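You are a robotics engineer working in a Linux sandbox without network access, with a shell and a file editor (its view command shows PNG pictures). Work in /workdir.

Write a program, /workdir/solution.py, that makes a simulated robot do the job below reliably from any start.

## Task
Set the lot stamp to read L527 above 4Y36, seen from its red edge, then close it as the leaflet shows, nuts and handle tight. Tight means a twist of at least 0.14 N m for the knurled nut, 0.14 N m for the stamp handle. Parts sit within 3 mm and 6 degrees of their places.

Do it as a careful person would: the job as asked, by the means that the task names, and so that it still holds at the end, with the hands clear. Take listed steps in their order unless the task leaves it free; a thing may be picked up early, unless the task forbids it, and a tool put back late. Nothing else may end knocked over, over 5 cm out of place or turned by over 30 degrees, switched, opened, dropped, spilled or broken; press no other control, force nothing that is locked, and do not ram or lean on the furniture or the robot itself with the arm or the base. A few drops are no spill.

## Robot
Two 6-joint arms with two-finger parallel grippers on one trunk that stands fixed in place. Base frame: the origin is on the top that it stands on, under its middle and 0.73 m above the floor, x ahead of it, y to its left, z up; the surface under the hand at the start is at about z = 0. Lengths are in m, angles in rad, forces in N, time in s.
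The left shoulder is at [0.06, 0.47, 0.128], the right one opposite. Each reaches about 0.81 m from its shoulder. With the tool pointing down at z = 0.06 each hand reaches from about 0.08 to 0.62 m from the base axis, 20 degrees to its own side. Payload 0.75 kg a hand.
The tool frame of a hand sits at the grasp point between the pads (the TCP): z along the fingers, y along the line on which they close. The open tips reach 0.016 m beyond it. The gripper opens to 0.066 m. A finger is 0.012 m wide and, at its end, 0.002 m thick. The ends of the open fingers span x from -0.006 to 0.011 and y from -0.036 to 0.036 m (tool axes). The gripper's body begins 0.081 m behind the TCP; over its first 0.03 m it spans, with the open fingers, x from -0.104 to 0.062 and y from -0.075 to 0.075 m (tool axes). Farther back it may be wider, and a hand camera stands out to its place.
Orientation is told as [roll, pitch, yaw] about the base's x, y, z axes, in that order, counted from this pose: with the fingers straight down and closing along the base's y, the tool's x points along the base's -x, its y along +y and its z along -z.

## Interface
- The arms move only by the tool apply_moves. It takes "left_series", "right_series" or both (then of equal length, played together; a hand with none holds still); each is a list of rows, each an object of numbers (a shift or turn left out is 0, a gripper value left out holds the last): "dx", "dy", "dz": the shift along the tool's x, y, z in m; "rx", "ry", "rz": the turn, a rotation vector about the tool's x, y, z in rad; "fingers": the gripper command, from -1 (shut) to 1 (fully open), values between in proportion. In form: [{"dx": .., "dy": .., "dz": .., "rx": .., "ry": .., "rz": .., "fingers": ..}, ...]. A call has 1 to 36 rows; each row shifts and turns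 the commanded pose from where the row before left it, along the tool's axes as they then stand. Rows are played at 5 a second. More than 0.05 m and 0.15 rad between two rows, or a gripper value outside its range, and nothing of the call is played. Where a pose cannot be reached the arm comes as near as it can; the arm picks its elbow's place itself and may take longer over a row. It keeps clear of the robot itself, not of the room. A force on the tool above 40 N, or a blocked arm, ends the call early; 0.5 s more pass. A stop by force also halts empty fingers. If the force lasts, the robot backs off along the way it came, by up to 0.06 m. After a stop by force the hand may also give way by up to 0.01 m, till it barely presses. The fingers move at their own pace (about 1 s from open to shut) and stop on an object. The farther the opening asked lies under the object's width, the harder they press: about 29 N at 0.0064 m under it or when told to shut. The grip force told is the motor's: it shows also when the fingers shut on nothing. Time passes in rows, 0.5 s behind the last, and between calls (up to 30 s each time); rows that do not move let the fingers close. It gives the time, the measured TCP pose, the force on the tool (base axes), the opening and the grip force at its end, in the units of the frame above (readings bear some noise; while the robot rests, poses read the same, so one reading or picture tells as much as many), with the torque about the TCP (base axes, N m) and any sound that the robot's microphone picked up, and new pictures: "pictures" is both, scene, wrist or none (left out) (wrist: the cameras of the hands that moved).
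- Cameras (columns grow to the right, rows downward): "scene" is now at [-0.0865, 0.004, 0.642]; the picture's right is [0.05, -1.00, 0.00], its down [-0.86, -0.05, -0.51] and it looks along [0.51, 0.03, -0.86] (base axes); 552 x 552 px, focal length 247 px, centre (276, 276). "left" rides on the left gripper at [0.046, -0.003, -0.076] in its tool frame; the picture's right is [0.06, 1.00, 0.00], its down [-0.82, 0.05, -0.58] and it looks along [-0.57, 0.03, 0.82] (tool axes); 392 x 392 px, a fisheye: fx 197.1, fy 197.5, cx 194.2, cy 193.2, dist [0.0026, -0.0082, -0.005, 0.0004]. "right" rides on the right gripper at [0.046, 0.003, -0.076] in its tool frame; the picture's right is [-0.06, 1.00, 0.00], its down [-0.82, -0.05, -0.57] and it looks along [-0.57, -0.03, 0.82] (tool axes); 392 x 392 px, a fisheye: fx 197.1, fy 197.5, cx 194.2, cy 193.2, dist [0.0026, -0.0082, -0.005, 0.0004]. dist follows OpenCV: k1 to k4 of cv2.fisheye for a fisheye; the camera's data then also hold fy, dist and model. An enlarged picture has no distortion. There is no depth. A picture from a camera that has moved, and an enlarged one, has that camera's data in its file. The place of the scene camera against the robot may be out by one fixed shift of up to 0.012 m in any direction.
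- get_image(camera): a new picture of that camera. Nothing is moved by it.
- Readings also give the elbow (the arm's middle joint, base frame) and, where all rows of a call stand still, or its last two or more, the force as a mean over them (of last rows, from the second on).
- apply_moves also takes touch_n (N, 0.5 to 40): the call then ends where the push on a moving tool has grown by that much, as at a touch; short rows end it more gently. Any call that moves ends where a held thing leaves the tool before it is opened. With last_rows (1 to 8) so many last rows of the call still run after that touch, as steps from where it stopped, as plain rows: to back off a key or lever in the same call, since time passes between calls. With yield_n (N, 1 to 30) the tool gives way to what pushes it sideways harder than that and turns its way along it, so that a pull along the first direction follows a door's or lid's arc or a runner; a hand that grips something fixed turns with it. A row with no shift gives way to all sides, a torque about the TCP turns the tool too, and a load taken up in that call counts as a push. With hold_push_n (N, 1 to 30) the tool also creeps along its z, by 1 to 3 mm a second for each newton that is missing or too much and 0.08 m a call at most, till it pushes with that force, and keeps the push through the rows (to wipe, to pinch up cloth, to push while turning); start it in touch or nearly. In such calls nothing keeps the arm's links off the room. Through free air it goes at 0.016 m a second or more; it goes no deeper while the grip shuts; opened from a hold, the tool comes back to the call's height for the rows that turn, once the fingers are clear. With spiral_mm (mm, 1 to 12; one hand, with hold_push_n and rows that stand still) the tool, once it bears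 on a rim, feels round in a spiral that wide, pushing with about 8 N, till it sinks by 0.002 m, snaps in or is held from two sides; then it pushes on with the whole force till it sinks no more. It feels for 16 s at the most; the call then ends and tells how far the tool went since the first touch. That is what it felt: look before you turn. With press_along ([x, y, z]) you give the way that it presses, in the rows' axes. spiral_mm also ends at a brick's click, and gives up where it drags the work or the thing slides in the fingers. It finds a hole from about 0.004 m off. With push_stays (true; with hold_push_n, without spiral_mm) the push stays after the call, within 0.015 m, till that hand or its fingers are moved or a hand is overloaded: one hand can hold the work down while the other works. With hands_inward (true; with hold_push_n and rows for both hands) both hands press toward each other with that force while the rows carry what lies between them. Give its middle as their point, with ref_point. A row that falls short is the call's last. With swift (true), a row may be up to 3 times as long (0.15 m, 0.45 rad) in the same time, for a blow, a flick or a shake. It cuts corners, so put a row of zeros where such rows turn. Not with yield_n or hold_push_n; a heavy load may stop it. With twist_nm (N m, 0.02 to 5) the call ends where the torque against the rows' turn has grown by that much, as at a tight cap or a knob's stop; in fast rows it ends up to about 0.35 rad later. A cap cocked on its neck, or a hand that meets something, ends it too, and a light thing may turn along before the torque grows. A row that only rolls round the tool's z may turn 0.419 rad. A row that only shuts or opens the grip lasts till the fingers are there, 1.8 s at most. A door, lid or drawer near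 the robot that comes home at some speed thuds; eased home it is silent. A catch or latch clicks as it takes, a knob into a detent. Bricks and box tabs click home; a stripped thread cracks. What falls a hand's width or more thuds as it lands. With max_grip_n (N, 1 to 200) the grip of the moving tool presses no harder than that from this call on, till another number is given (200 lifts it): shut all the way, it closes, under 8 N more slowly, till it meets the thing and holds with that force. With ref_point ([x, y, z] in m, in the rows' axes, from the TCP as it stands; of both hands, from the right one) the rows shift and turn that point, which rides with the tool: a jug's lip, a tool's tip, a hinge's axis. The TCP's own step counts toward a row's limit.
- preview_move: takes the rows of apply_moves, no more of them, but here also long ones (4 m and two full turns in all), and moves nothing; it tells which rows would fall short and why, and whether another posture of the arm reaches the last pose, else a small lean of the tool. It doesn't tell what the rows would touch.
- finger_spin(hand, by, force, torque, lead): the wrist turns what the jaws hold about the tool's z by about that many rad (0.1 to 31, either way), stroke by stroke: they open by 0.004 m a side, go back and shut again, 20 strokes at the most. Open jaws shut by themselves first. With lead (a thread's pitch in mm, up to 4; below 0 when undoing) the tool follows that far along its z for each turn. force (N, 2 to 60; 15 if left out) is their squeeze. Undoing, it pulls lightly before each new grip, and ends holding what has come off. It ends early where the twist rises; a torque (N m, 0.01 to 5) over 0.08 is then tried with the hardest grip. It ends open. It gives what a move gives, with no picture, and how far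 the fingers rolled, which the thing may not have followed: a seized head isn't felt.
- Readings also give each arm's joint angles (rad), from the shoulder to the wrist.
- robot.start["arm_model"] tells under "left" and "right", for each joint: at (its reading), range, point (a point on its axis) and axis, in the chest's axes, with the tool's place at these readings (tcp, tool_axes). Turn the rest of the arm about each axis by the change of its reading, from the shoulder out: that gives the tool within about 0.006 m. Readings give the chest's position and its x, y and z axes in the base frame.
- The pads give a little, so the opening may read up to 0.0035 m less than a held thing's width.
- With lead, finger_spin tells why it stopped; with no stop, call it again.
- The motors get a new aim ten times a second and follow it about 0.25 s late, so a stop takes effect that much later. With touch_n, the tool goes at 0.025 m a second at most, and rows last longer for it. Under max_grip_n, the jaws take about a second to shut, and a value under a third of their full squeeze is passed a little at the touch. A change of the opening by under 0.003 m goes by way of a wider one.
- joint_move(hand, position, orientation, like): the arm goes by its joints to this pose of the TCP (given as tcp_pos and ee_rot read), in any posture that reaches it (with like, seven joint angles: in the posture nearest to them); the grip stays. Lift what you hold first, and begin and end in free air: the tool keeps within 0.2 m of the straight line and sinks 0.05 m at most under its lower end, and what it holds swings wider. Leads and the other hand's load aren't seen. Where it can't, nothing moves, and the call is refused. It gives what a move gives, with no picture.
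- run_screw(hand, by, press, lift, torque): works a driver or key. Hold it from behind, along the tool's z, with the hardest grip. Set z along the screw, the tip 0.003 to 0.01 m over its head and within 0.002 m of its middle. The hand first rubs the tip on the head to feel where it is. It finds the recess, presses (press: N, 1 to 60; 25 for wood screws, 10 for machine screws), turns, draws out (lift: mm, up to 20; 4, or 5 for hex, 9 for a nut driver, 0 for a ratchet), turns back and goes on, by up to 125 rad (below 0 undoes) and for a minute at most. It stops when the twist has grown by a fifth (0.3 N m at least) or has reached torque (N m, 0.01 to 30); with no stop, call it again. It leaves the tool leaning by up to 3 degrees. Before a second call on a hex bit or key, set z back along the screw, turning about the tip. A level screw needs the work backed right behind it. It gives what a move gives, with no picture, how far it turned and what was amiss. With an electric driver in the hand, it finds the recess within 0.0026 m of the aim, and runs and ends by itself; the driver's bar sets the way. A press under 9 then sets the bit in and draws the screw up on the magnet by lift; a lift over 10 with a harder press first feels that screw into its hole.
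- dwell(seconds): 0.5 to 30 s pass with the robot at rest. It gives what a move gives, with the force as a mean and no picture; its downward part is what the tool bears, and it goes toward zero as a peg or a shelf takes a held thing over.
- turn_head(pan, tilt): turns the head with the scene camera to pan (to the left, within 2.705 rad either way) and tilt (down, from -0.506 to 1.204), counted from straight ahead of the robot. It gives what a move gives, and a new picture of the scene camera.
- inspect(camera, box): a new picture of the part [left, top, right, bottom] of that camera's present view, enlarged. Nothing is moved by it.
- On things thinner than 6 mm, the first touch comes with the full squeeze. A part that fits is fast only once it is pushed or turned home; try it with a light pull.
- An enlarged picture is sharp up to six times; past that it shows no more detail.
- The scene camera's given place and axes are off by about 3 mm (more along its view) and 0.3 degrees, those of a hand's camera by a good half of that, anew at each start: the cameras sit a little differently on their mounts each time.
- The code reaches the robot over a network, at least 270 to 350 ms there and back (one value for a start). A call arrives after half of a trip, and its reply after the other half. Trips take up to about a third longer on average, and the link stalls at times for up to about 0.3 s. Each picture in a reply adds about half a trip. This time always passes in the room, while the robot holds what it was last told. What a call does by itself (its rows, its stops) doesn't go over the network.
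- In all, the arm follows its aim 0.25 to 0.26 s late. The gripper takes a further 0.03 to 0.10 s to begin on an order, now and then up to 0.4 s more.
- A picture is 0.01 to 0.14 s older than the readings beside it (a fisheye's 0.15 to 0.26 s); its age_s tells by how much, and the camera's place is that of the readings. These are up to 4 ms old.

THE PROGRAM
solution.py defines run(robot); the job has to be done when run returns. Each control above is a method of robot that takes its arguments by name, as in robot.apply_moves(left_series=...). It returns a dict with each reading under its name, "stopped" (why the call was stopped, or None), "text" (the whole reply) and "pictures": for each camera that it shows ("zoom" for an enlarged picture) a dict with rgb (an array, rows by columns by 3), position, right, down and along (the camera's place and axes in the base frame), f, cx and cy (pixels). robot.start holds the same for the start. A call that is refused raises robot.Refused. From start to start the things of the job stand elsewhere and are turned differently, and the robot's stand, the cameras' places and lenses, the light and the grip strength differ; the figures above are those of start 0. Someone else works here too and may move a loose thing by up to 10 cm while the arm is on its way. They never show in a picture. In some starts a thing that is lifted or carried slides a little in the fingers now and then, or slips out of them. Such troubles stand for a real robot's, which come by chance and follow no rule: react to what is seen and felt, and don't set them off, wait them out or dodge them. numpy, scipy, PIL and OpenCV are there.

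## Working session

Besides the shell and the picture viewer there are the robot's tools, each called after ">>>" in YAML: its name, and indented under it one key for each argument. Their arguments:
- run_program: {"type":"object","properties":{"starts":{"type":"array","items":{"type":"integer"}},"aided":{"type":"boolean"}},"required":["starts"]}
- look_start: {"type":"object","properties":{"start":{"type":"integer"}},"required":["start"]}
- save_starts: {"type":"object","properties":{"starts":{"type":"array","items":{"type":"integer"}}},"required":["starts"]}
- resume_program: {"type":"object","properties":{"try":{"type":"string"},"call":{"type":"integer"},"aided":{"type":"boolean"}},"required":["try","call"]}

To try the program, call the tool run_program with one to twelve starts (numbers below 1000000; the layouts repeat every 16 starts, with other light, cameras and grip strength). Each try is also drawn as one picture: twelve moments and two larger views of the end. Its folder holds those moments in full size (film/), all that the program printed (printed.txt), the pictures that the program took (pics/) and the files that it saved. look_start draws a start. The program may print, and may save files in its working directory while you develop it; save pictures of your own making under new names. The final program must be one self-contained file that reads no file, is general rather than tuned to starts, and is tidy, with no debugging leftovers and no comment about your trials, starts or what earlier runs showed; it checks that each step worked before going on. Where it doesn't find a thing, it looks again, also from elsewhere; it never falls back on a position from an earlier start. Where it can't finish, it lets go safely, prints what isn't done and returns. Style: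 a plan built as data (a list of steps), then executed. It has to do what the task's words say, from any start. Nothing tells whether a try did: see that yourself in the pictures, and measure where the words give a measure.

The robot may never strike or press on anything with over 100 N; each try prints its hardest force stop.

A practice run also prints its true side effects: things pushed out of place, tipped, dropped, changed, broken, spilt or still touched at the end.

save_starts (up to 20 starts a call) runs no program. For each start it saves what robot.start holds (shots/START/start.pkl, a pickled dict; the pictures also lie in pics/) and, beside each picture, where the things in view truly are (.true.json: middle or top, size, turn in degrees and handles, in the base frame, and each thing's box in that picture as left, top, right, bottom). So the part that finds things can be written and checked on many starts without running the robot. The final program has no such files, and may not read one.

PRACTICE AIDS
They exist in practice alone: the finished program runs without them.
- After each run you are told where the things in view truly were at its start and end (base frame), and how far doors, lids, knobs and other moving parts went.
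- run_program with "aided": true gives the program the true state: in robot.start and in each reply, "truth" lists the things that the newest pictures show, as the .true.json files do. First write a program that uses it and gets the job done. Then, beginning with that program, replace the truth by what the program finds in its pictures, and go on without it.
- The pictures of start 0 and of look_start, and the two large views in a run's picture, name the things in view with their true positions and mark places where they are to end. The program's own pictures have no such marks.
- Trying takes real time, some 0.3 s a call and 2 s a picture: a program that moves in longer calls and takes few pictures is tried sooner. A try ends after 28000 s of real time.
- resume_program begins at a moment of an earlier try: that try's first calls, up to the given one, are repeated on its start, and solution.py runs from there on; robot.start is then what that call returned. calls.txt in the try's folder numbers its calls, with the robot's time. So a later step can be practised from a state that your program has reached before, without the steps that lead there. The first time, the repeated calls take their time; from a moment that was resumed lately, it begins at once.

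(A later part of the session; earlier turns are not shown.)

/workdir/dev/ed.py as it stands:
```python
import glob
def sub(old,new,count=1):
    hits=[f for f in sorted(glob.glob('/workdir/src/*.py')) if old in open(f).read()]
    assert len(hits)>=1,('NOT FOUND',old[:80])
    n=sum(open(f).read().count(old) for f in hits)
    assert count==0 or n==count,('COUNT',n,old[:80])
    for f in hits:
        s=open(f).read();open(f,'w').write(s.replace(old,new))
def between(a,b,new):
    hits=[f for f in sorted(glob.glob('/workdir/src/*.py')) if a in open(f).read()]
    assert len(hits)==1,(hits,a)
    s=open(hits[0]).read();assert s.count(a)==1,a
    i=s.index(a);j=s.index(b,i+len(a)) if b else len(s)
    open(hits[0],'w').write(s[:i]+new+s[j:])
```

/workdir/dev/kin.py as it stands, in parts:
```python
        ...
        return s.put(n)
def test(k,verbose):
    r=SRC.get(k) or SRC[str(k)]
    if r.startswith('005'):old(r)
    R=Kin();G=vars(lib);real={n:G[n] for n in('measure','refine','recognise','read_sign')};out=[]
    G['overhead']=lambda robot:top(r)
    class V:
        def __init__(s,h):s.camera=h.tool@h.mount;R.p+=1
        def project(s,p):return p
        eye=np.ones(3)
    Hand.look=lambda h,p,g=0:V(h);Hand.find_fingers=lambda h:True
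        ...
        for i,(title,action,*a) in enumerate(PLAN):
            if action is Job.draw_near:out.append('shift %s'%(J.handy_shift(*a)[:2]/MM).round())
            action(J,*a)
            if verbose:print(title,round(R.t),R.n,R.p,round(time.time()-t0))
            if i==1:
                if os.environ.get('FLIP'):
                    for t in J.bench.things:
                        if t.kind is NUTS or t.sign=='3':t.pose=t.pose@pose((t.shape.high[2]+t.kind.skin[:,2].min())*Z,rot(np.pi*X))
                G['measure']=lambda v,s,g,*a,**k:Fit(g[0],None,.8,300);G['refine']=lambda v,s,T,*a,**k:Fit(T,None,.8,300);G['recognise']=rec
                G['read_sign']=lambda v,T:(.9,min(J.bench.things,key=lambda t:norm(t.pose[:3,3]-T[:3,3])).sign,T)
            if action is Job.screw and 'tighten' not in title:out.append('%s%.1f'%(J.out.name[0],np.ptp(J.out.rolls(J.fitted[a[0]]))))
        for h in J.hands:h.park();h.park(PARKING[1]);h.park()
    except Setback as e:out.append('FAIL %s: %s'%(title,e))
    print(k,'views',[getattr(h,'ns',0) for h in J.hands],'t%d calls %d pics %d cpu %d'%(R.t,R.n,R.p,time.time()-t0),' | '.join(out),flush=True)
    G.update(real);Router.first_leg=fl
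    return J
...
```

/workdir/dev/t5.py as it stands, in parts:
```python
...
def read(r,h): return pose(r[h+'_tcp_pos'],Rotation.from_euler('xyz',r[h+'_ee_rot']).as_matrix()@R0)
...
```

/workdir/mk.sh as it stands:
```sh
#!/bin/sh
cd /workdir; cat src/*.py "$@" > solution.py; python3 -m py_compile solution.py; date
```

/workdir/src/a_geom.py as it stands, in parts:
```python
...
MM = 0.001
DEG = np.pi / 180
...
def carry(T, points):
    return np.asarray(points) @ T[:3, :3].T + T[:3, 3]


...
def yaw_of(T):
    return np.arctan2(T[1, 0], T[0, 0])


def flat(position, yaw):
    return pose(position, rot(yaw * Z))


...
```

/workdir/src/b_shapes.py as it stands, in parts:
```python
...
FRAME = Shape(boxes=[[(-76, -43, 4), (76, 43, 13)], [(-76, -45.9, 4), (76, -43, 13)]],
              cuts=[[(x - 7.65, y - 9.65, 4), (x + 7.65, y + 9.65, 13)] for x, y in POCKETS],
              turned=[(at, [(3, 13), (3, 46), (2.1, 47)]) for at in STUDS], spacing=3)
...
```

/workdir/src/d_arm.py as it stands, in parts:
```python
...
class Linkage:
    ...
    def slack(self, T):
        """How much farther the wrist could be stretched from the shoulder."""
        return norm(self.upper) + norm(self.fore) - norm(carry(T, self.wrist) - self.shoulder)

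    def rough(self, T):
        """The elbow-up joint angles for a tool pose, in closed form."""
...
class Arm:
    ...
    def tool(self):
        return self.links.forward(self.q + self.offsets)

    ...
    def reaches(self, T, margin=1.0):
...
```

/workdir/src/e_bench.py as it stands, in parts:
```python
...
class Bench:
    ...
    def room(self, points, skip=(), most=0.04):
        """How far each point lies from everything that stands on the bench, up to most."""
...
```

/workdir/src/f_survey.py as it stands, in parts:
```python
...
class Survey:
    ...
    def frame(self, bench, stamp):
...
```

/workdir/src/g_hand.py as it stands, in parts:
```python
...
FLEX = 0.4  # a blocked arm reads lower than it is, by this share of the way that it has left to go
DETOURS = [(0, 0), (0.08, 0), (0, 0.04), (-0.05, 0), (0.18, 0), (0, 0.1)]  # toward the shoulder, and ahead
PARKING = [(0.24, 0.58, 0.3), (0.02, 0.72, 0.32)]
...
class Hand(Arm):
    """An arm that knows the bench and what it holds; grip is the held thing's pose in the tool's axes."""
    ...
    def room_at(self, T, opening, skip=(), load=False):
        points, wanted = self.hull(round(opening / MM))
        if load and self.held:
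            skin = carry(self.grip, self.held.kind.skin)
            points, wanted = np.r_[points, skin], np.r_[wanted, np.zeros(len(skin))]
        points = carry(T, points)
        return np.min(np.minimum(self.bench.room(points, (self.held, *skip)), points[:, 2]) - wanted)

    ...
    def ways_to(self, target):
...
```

```bash
cd /workdir && ls shots | head -40 | tr '\n' ' '; python3 - <<'E'
import json,glob
for s in range(16):
    f=glob.glob(f'/workdir/shots/{s}/pics/*scene*.true.json')
    if not f: print(s,None);continue
    t=json.load(open(f[0]));t=t['things'] if isinstance(t,dict) else t
    o=[]
    for x in t:
        n=x['name']
        if 'centre' in x and any(k in n for k in('frame','plate','nut','handle')):
            o.append('%s(%d,%d,%d y%d t%d)'%(n.split()[-1][:2],*[round(v*1000) for v in x['centre']],x['yaw'],x.get('tilt',0)))
    print(s,' '.join(sorted(o)))
E
```

```text
0 1 10 11 12 13 14 15 2 3 4 5 6 7 8 9 0 fr(296,-77,24 y-46 t0) ha(430,-56,29 y72 t0) nu(399,-474,15 y-42 t0) nu(412,-382,15 y157 t0) pl(369,-258,24 y-139 t0)
1 fr(175,-47,24 y52 t0) ha(133,-182,29 y89 t0) nu(418,-330,15 y-75 t0) nu(476,-57,7 y-57 t0) pl(218,-309,23 y-33 t4)
2 fr(369,-19,24 y-92 t0) ha(266,-507,29 y-129 t0) nu(248,-131,7 y116 t0) nu(429,-250,15 y69 t0) pl(287,-266,24 y-79 t0)
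3 fr(427,97,24 y-61 t0) ha(468,-396,29 y65 t0) nu(124,-257,7 y47 t0) nu(223,8,7 y169 t0) pl(447,-208,24 y84 t0)
4 fr(184,11,24 y-29 t0) ha(407,-446,37 y12 t0) nu(411,83,7 y-35 t0) nu(466,-287,15 y-110 t0) pl(244,-217,24 y98 t0)
5 fr(159,-67,24 y-28 t0) ha(383,-402,37 y102 t0) nu(397,-74,7 y-170 t0) nu(435,-31,7 y-115 t0) pl(227,-272,24 y-94 t0)
6 fr(360,-74,24 y-91 t0) ha(113,-136,29 y42 t0) nu(179,-243,15 y66 t0) nu(452,-264,15 y119 t0) pl(336,-417,24 y116 t0)
7 fr(196,-10,24 y-10 t0) ha(351,-286,37 y-72 t0) nu(131,-185,7 y-178 t0) nu(390,103,7 y-128 t0) pl(388,-93,21 y-179 t7)
8 fr(172,-28,24 y-63 t0) ha(298,-432,37 y-8 t0) nu(281,-316,15 y177 t0) nu(354,-189,15 y-139 t0) pl(438,-286,23 y-24 t5)
9 fr(217,120,24 y-128 t0) ha(254,-94,29 y-111 t0) nu(213,-233,15 y80 t0) nu(355,-63,7 y92 t0) pl(249,-368,24 y-141 t0)
10 fr(195,37,24 y-27 t0) ha(288,-129,29 y-177 t0) nu(347,-197,15 y177 t0) nu(438,8,7 y10 t0) pl(395,-393,24 y-17 t0)
11 fr(187,147,24 y161 t0) ha(485,-212,37 y-168 t0) nu(243,-246,15 y5 t0) nu(424,-95,7 y-168 t0) pl(408,51,16 y130 t0)
12 fr(231,21,24 y-154 t0) ha(404,-309,37 y108 t0) nu(181,-326,15 y97 t0) nu(523,-324,7 y149 t0) pl(259,-208,22 y-98 t4)
13 fr(157,27,24 y99 t0) ha(294,-348,37 y-61 t0) nu(346,-373,15 y-157 t0) nu(477,48,7 y-178 t0) pl(293,-178,24 y-17 t0)
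14 fr(241,28,24 y180 t0) ha(393,-224,37 y164 t0) nu(418,-56,7 y17 t0) nu(455,-274,15 y37 t0) pl(209,-142,22 y93 t7)
15 fr(168,-112,24 y-173 t0) ha(189,-261,37 y-133 t0) nu(321,-7,7 y110 t0) nu(365,71,7 y97 t0) pl(201,-473,24 y84 t0)
```

```bash
cd /workdir/dev && python3 - <<'E'
s=open('kin.py').read()
s=s.replace("""                G['measure']=lambda""","""                if seed is not None:
                    rg=np.random.default_rng(seed);b=J.bench
                    for _ in range(999):
                        T=flat([rg.uniform(.15,.44),rg.uniform(-.15,.17),0],rg.uniform(-3.14,3.14))
                        if b.room(carry(T,FRAME.points),[b.frame]).min()>.012 and b.room(carry(T,FRAME.points*[.5,.5,1]),[b.frame]).min()>.012:break
                    b.frame.pose=T;out.append('seed %d frame %s %d'%(seed,(T[:2,3]/MM).round(),yaw_of(T)/DEG))
                G['measure']=lambda""")
s=s.replace("def test(k,verbose):","def test(k,verbose):\n    seed=k if k>=16 else None;k%=16")
open('kin.py','w').write(s)
E
export OMP_NUM_THREADS=1 OPENBLAS_NUM_THREADS=1; (python3 kin.py $(seq 16 2 40) > /tmp/k0.txt 2>&1 & python3 kin.py $(seq 17 2 41) > /tmp/k1.txt 2>&1; wait); cat /tmp/k0.txt /tmp/k1.txt | sed -E 's/ \| [L5274Y36]:[LR](>\([^)]*\))?//g; s/calls.*cpu//' | cut -c1-260
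```

```text
0 views [8, 8] t1778  31 seed 16 frame [265. -61.] 163/15,15 | bac:R | shift [0. 0.] | nut:R | r5.2 | nut:R | r5.2 | han:R | r5.2
2 views [8, 8] t389  12 seed 18 frame [266.  80.] -78/30,30 | FAIL set the Y: the left hand found no free way
4 views [8, 8] t1561  25 seed 20 frame [231.  -2.] -136 | bac:R | shift [0. 0.] | nut:L | l5.2 | nut:R | r5.2 | han:R | r5.2
6 views [8, 8] t1711  30 seed 22 frame [288. -45.] -102/15,15 | bac:R | shift [0. 0.] | nut:R | r5.2 | nut:R | r5.2 | han:R | r5.2
8 views [8, 7] t1745  39 seed 24 frame [166.  79.] 83 | bac:R>(0.32 0.02) | bac:L | shift [0. 0.] | nut:R | r5.2 | nut:R>(0.26 -0.00) | nut:L | l5.2 | han:R>(0.28 0.00) | han:L | l5.2
10 views [8, 7] t1670  28 seed 26 frame [201.  12.] -56 | typ:L>(0.31 0.05)/45,45 | bac:R | shift [0. 0.] | nut:L>(0.32 0.02)/15,15 | nut:L | l5.2 | nut:R | r5.2 | han:R | r5.2
12 views [8, 7] t1814  36 seed 28 frame [175.  85.] -7 | bac:R>(0.35 -0.03) | bac:L | shift [0. 0.] | nut:R>(0.26 -0.03) | nut:L | r4.4 | nut:R>(0.27 -0.03) | nut:L | l5.2 | han:R>(0.28 -0.03) | han:L | l5.2
14 views [8, 8] t1787  28 seed 30 frame [312. -44.] 105 | bac:R | shift [0. 0.] | nut:R | r5.2 | nut:R | r5.2 | han:R | r5.2
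0 views [8, 7] t1614  32 seed 32 frame [196.  33.] -44/15,15 | bac:R | shift [0. 0.] | nut:R | r5.2 | nut:R | r5.2 | han:R | r5.2
2 views [8, 8] t1811  31 seed 34 frame [339.   5.] 103/30,30 | bac:R | shift [0. 0.] | nut:R | r5.2 | nut:R>(0.23 -0.02) | nut:L | l5.2 | han:R | r5.2
4 views [7, 8] t1622  29 seed 36 frame [202. -23.] 141 | bac:R | shift [0. 0.] | nut:L>(0.34 0.00) | nut:R | r5.2 | nut:R | r3.9 | han:R | r5.2
6 views [8, 8] t1862  38 seed 38 frame [291. -70.] 79/15,15 | bac:R | shift [0. 0.] | nut:R | r5.2 | nut:R | r5.2 | han:R | r5.2
8 views [8, 7] t1700  35 seed 40 frame [167.  71.] 151 | bac:R | shift [0. 0.] | nut:R | r5.2 | nut:R>(0.28 -0.02) | nut:L | r4.6 | han:R>(0.30 0.00) | han:L | l5.2
1 views [7, 8] t1801  45 seed 17 frame [154. -69.] 37 | typ:L>(0.27 -0.00) 2s | typ:L>(0.27 0.02)/45,45 | bac:R | shift [0. 0.] | nut:R | l4.5 | nut:R | r5.2 | han:R | r5.2
3 views [8, 8] t1734  37 seed 19 frame [416. 147.] -22 | typ:L>(0.28 0.06)/45,45 | bac:R>(0.15 0.12)/15,15 | bac:L | shift [0. 0.] | nut:L | l5.2 | nut:R>(0.26 0.00) | nut:L | l5.2 | han:R>(0.25 0.00) | han:L | l5.2
5 views [8, 7] t1600  34 seed 21 frame [176.  52.] 173 | bac:R | shift [0. 0.] | nut:R | r5.2 | nut:R | r4.2 | han:R | r5.2
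7 views [8, 7] t1669  43 seed 23 frame [183.  59.] 127/15,15 s6 | bac:R | shift [0. 0.] | nut:L | l5.2 | nut:R>(0.29 -0.03) | nut:L | l5.2 | han:R | r5.2
9 views [8, 7] t1847  41 seed 25 frame [215.  95.] 149 | typ:L>(0.32 0.03) 3s | typ:R>(0.21 -0.03)/45,45 | bac:R>(0.15 -0.04) | bac:L | shift [0. 0.] | nut:R>(0.31 -0.01) | nut:L | l5.2 | nut:R>(0.31 -0.01) | nut:L | l5.2 | han:R>(0.24 -0.04) | han:L | l5.2
11 views [6, 8] t1906  31 seed 27 frame [153. -86.] -74/15,15/45,45 | typ:L>(0.27 0.00)/45,45 | bac:L>(0.31 0.00) | bac:R | shift [0. 0.] | nut:R | r3.5 | nut:R | r5.2 | han:R | r5.2
13 views [8, 8] t1818  32 seed 29 frame [165.  12.] 6 | typ:L>(0.31 0.00)/45,45 | typ:L>(0.30 -0.07)/60,30 s3 | bac:R | shift [20.  0.] | nut:L | l3.5 | nut:R | r5.2 | han:R | r5.2
15 views [6, 8] t1791  42 seed 31 frame [165. -94.] 172 | bac:R>(0.34 -0.13)/15,15 | bac:R | shift [0. 0.] | nut:R | r5.2 | nut:L | l4.4 | han:R | r5.2
1 views [8, 8] t1843  57 seed 33 frame [369.  24.] -107 | typ:L>(0.25 -0.02) 3s | typ:L>(0.25 0.00)/45,45 | bac:R>(0.19 0.03) | bac:L | shift [0. 0.] | nut:R>(0.25 -0.00)/15,15 | nut:L | l5.2 | nut:R | r5.2 | han:R>(0.24 0.00) 2s | han:L | l5.2
3 views [8, 8] t1725  42 seed 35 frame [412. 110.] -121 | typ:L>(0.30 0.00)/45,45 | bac:R>(0.15 0.12)/15,15 | bac:L | shift [0. 0.] | nut:L | l5.2 | nut:R>(0.26 0.00) | nut:L | l5.2 | han:R>(0.25 0.00) | han:L | l5.2
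5 views [7, 8] t1700  38 seed 37 frame [206. -60.] 74 | bac:R | shift [0. 0.] | nut:R | r5.2 | nut:R | r5.2 | han:R | r5.2
7 views [8, 8] t1612  37 seed 39 frame [295.  23.] -131 s3 | bac:R | shift [0. 0.] | nut:L | l5.2 | nut:R | r5.2 | han:R | r5.2
9 views [8, 8] t1848  38 seed 41 frame [298.  43.] -57 | typ:L>(0.22 -0.01) 3s | typ:R>(0.21 -0.01)/45,45 | bac:R>(0.16 -0.01) | bac:L | shift [0. 0.] | nut:R>(0.20 -0.02) | nut:L | l5.2 | nut:R | r5.2 | han:R>(0.21 -0.03) | han:L | l5.2
```

```bash
cd /workdir/dev && export OMP_NUM_THREADS=1 && cat > k18.py <<'E'
from kin import *
import traceback
tr=Hand.travel
def travel(s,target,opening=None):
    try:return tr(s,target,opening)
    except Setback:
        traceback.print_stack(limit=4)
        w=max(s.opening,opening or 0)
        print('from',s.tool[:3,3],s.q,'to',target[:3,3],s.links.rough(target),'reach',s.reaches(target,.1),'slack',s.links.slack(target),[s.room_at(T,w,load=True) for T in (s.tool,target)])
        for i,P in enumerate(s.ways_to(target)):
            if i%3==0:print(' '.join(('%d'%(s.room_at(T,w,load=True)/MM)) +('' if s.reaches(T,.1) else 'x') for T in P))
        raise
Hand.travel=travel
test(int(sys.argv[1]),0)
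E
python3 k18.py 18
```

```text
from [0.68 0.32 0.05] [0.1  0.92 0.78 0.47 1.17 2.04] to [ 0.2  -0.06  0.05] [ 1.5   0.73  1.14 -0.55  1.29 -1.48] reach True slack 0.06561913454100032 [np.float64(0.016104215779246926), np.float64(0.001999999999999693)]
16 16 16 16 17 21 27 25 8 -3 -12 -23 -32 -35 -29 -21 -18 -26 -17 -7 3 13 25 36 36 36 36 36 36 36 36 36 36 36 36 36 36 36 36 36 36 36 36 36 26 7 2 1 1 1 1
16 16 16 16 9 14 21 20 4 -6 -16 -26 -34 -36 -30 -22 -19 -27 -18 -8 1 11 22 35 36 36 36 36 36 36 36 36 36 36 36 36 36 36 36 36 36 36 36 36 36 16 2 1 1 1 1
16 16 16 16 16 17 21 28 29 15 8 -8 -18 -25 -22 -14 -7 -7 -10 -2 6 17 26 36 36 36 36 36 36 36 36 36 36 36 36 36 36 36 36 36 36 36 36 36 36 36 25 7 2 1 1 1 1 1 1
16 16 16 16 16 18 24 31 27 16 7 -7 -19 -22 -17 -9 -1 -6 -4 2 11 21 30 36 36 36 36 36 36 36 36 36 36 36 36 36 36 36 36 36 36 36 36 36 36 36 36 16 2 1 1 1 1 1 1
16 19 23 26 30 33 36 25 7 6 2 0 -3 -5 -6 -5 -2 -1 0 3 10 19 29 36 36 36 36 36 36 36 36 36 36 36 36 36 36 36 36 36 36 36 36 36 36 36 36 36 36 36 36 36 23 6 2 1 1 1 1 1 1 1 1 1 1 1
16 19 23 26 30 33 36 25 7 6 2 0 -3 -5 -6 -3 -2 -1 3 7 14 23 33 36 36 36 36 36 36 36 36 36 36 36 36 36 36 36 36 36 36 36 36 36 36 36 36 36 36 36 36 36 36 15 2 1 1 1 1 1 1 1 1 1 1 1
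2 views [8, 8] t389 calls 161 pics 59 cpu 13 seed 18 frame [266.  80.] -78 | L:L | 5:L | 2:L | 7:L | 4:L | Y:L>(0.21 -0.06)/30,30 | FAIL set the Y: the left hand found no free way  File "/workdir/dev/kin.py", line 60, in test
    action(J,*a)
  File "/workdir/src/i_job.py", line 179, in fit
    hand.set_down(leg.target)
  File "/workdir/src/g_hand.py", line 264, in set_down
    self.travel(self.lifted(raised(T, 0.025) @ inv(self.grip), 0))
  File "/workdir/dev/k18.py", line 7, in travel
    traceback.print_stack(limit=4)
```

```bash
cd /workdir/dev && export OMP_NUM_THREADS=1 && sed -i 's/if i%3==0:print/if i%len(DETOURS) in(4,6):print/' k18.py && python3 k18.py 18 2>/dev/null | cut -c1-200; python3 - <<'E'
from ed import *
sub("(0.18, 0), (0, 0.1)]  # toward the shoulder, and ahead","(0.18, 0), (0, 0.1), (0.35, 0)]  # toward the shoulder, and ahead")
E
python3 k18.py 18 2>/dev/null | cut -c1-250
```

```text
from [0.68 0.32 0.05] [0.1  0.92 0.78 0.47 1.17 2.04] to [ 0.2  -0.06  0.05] [ 1.5   0.73  1.14 -0.55  1.29 -1.48] reach True slack 0.06561913454100032 [np.float64(0.016104215779246926), np.float64(0.
16 16 16 16 36 36 36 36 36 36 36 36 36 36 36 36 36 36 33 29 30 33 36 36 36 36 36 36 36 36 36 36 34 33 33 33 34 36 36 36 36 31 18 5 -4 -12 2 1 1 1 1
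16 16 16 16 16 36 36 36 36 36 36 36 36 36 36 36 36 36 36 36 36 36 36 36 36 36 36 36 36 36 36 36 36 36 36 36 36 36 36 36 36 36 36 29 17 4 -5 -12 2 1 1 1 1 1 1
16 19 23 26 30 33 36 25 7 6 14 32 36 36 36 36 36 36 36 36 36 36 36 36 36 36 36 36 36 36 36 36 36 36 36 36 36 36 36 36 36 36 36 36 36 36 36 36 36 25 13 2 -6 -12 2 1 1 1 1 1 1 1 1 1 1 1
2 views [8, 8] t389 calls 161 pics 59 cpu 15 seed 18 frame [266.  80.] -78 | L:L | 5:L | 2:L | 7:L | 4:L | Y:L>(0.21 -0.06)/30,30 | FAIL set the Y: the left hand found no free way
from [0.68 0.32 0.05] [0.1  0.92 0.78 0.47 1.17 2.04] to [ 0.2  -0.06  0.05] [ 1.5   0.73  1.14 -0.55  1.29 -1.48] reach True slack 0.06561913454100032 [np.float64(0.016104215779246926), np.float64(0.001999999999999693)]
16 16 16 16 36 36 36 36 36 36 36 36 36 36 36 36 36 36 33 29 30 33 36 36 36 36 36 36 36 36 36 36 34 33 33 33 34 36 36 36 36 31 18 5 -4 -12 2 1 1 1 1
16 16 16 16 36 36 36 36 36 36 29 26 26 31 36 36 36 36 36 36 36 36 36 36 36 36 36 36 36 36 36 36 36 36 36 36 35 34 34 36 36 23 9 -3 -13 -17 2 1 1 1 1
16 16 16 16 16 36 36 36 36 36 36 36 36 36 36 36 36 36 36 36 36 36 36 36 36 36 36 36 36 36 36 36 36 36 36 36 36 36 36 36 36 36 36 29 17 4 -5 -12 2 1 1 1 1 1 1
16 16 16 16 16 36 36 36 36 36 36 36 36 36 36 36 36 36 36 36 36 36 36 36 36 36 36 36 36 36 36 36 36 36 36 36 36 36 36 36 36 36 35 21 8 -4 -13 -17 2 1 1 1 1 1 1
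16 19 23 26 30 33 36 25 7 6 14 32 36 36 36 36 36 36 36 36 36 36 36 36 36 36 36 36 36 36 36 36 36 36 36 36 36 36 36 36 36 36 36 36 36 36 36 36 36 25 13 2 -6 -12 2 1 1 1 1 1 1 1 1 1 1 1
16 19 23 26 30 33 36 25 7 16 36 36 36 36 36 36 36 36 36 36 36 36 36 36 36 36 36 36 36 36 36 36 36 36 36 36 36 36 36 36 36 36 36 36 36 36 36 36 32 17 5 -4 -14 -17 2 1 1 1 1 1 1 1 1 1 1 1
2 views [8, 8] t389 calls 161 pics 59 cpu 14 seed 18 frame [266.  80.] -78 | L:L | 5:L | 2:L | 7:L | 4:L | Y:L>(0.21 -0.06)/30,30 | FAIL set the Y: the left hand found no free way
```

```bash
cd /workdir/dev && export OMP_NUM_THREADS=1 && python3 - <<'E'
from ed import *
sub("""DETOURS = [(0, 0), (0.08, 0), (0, 0.04), (-0.05, 0), (0.18, 0), (0, 0.1), (0.35, 0)]  # toward the shoulder, and ahead
""","""DETOURS = [(0, 0), (0.08, 0), (0, 0.04), (-0.05, 0), (0.18, 0), (0, 0.1),  # toward the shoulder, and ahead
           (0.18, 0.04), (0.3, 0.08)]
""")
E
python3 k18.py 18 2>/dev/null | cut -c1-250; (python3 kin.py $(seq 42 2 62) > /tmp/k0.txt 2>&1 & python3 kin.py $(seq 43 2 63) > /tmp/k1.txt 2>&1; wait); cat /tmp/k0.txt /tmp/k1.txt | grep -E "FAIL|shift \[ *-?[1-9]|Error" | sed -E 's/ \| [L5274Y36]:[LR](>\([^)]*\))?//g; s/calls.*cpu//' | cut -c1-260; cat /tmp/k?.txt | wc -l
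```

```text
from [0.68 0.32 0.05] [0.1  0.92 0.78 0.47 1.17 2.04] to [ 0.2  -0.06  0.05] [ 1.5   0.73  1.14 -0.55  1.29 -1.48] reach True slack 0.06561913454100032 [np.float64(0.016104215779246926), np.float64(0.001999999999999693)]
16 16 16 16 36 36 36 36 36 36 36 36 36 36 36 36 36 36 33 29 30 33 36 36 36 36 36 36 36 36 36 36 34 33 33 33 34 36 36 36 36 31 18 5 -4 -12 2 1 1 1 1
16 16 16 16 36 36 36 36 36 36 36 36 36 36 36 36 36 36 36 36 36 36 36 36 36 36 36 36 36 36 36 36 36 36 36 36 34 33 34 34 35 29 29 22 8 -5 2 1 1 1 1
16 16 16 16 16 36 36 36 36 36 36 36 36 36 36 36 36 36 36 36 36 36 36 36 36 36 36 36 36 36 36 36 36 36 36 36 36 36 36 36 36 36 36 29 17 4 -5 -12 2 1 1 1 1 1 1
16 16 16 16 16 36 36 36 36 36 36 36 36 36 36 36 36 36 36 36 36 36 36 36 36 36 36 36 36 36 36 36 36 36 36 36 36 36 36 36 36 36 36 36 36 21 7 -5 2 1 1 1 1 1 1
16 19 23 26 30 33 36 25 7 6 14 32 36 36 36 36 36 36 36 36 36 36 36 36 36 36 36 36 36 36 36 36 36 36 36 36 36 36 36 36 36 36 36 36 36 36 36 36 36 25 13 2 -6 -12 2 1 1 1 1 1 1 1 1 1 1 1
16 19 23 26 30 33 36 25 7 6 6 16 30 36 36 36 36 36 36 36 36 36 36 36 36 36 36 36 36 36 36 36 36 36 36 36 36 36 36 36 36 36 36 36 36 36 36 36 36 36 33 19 6 -5 2 1 1 1 1 1 1 1 1 1 1 1
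2 views [8, 8] t389 calls 161 pics 59 cpu 13 seed 18 frame [266.  80.] -78 | L:L | 5:L | 2:L | 7:L | 4:L | Y:L>(0.21 -0.06)/30,30 | FAIL set the Y: the left hand found no free way
14 views [8, 8] t1773  35 seed 46 frame [427.  13.] -18 s4/15,15/15,15/15,15/15,15/15,15 | bac:R/9,15 | shift [-53.  53.] | nut:R>(0.26 -0.01) | nut:L | l5.2 | nut:R>(0.26 -0.02) | nut:L | l5.2 | han:R>(0.25 -0.01) | han:L | l5.2
4 views [8, 7] t1626  35 seed 52 frame [152.  26.] 168 | bac:R | shift [29.  8.] | nut:L | l5.2 | nut:R | r4.0 | han:R | r5.2
10 views [8, 7] t1831  38 seed 58 frame [153.  69.] -146 | typ:L>(0.27 0.00)/45,45 | bac:R | shift [20.  0.] | nut:L>(0.26 0.00)/15,15 | nut:L | l5.2 | nut:R | r3.9 | han:R>(0.27 -0.01) | han:L | l5.2
11 views [7, 8] t1819  32 seed 43 frame [151. -51.] 162/15,15/45,45 | typ:L>(0.28 0.02)/45,45 | bac:L | shift [29.  8.] | nut:R | r5.2 | nut:R | r3.4 | han:R | r5.2
13 views [8, 8] t1861  35 seed 61 frame [356. -11.] 178 | typ:L>(0.22 0.00)/45,45 | typ:L>(0.17 0.06)/60,30 s3 | bac:R | shift [-14. -14.] | nut:L/15,15 2s | r5.2 | nut:R | r5.2 | han:R | r5.2
30
```

```bash
cd /workdir && ./mk.sh && awk 'length>120{print FILENAME": "FNR}' solution.py; python3 -m pyflakes solution.py 2>&1 | head; head -40 solution.py
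```

```text
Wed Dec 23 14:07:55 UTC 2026
python3.13: No module named pyflakes
import collections
import contextlib
import functools
import itertools

import cv2
import numpy as np
from scipy import ndimage
from scipy.optimize import least_squares
from scipy.spatial import cKDTree
from scipy.spatial.transform import Rotation

MM = 0.001
DEG = np.pi / 180
X, Y, Z = np.eye(3)


# ---------------------------------------------------------------- poses

def pose(position=(0, 0, 0), axes=None):
    T = np.eye(4)
    T[:3, 3] = position
    if axes is not None:
        T[:3, :3] = axes
    return T


def rot(vector):
    return cv2.Rodrigues(np.asarray(vector, float))[0]


def rotvec(axes):
    return Rotation.from_matrix(axes[:3, :3]).as_rotvec()


def inv(T):
    return pose(-T[:3, :3].T @ T[:3, 3], T[:3, :3].T)


def carry(T, points):
```

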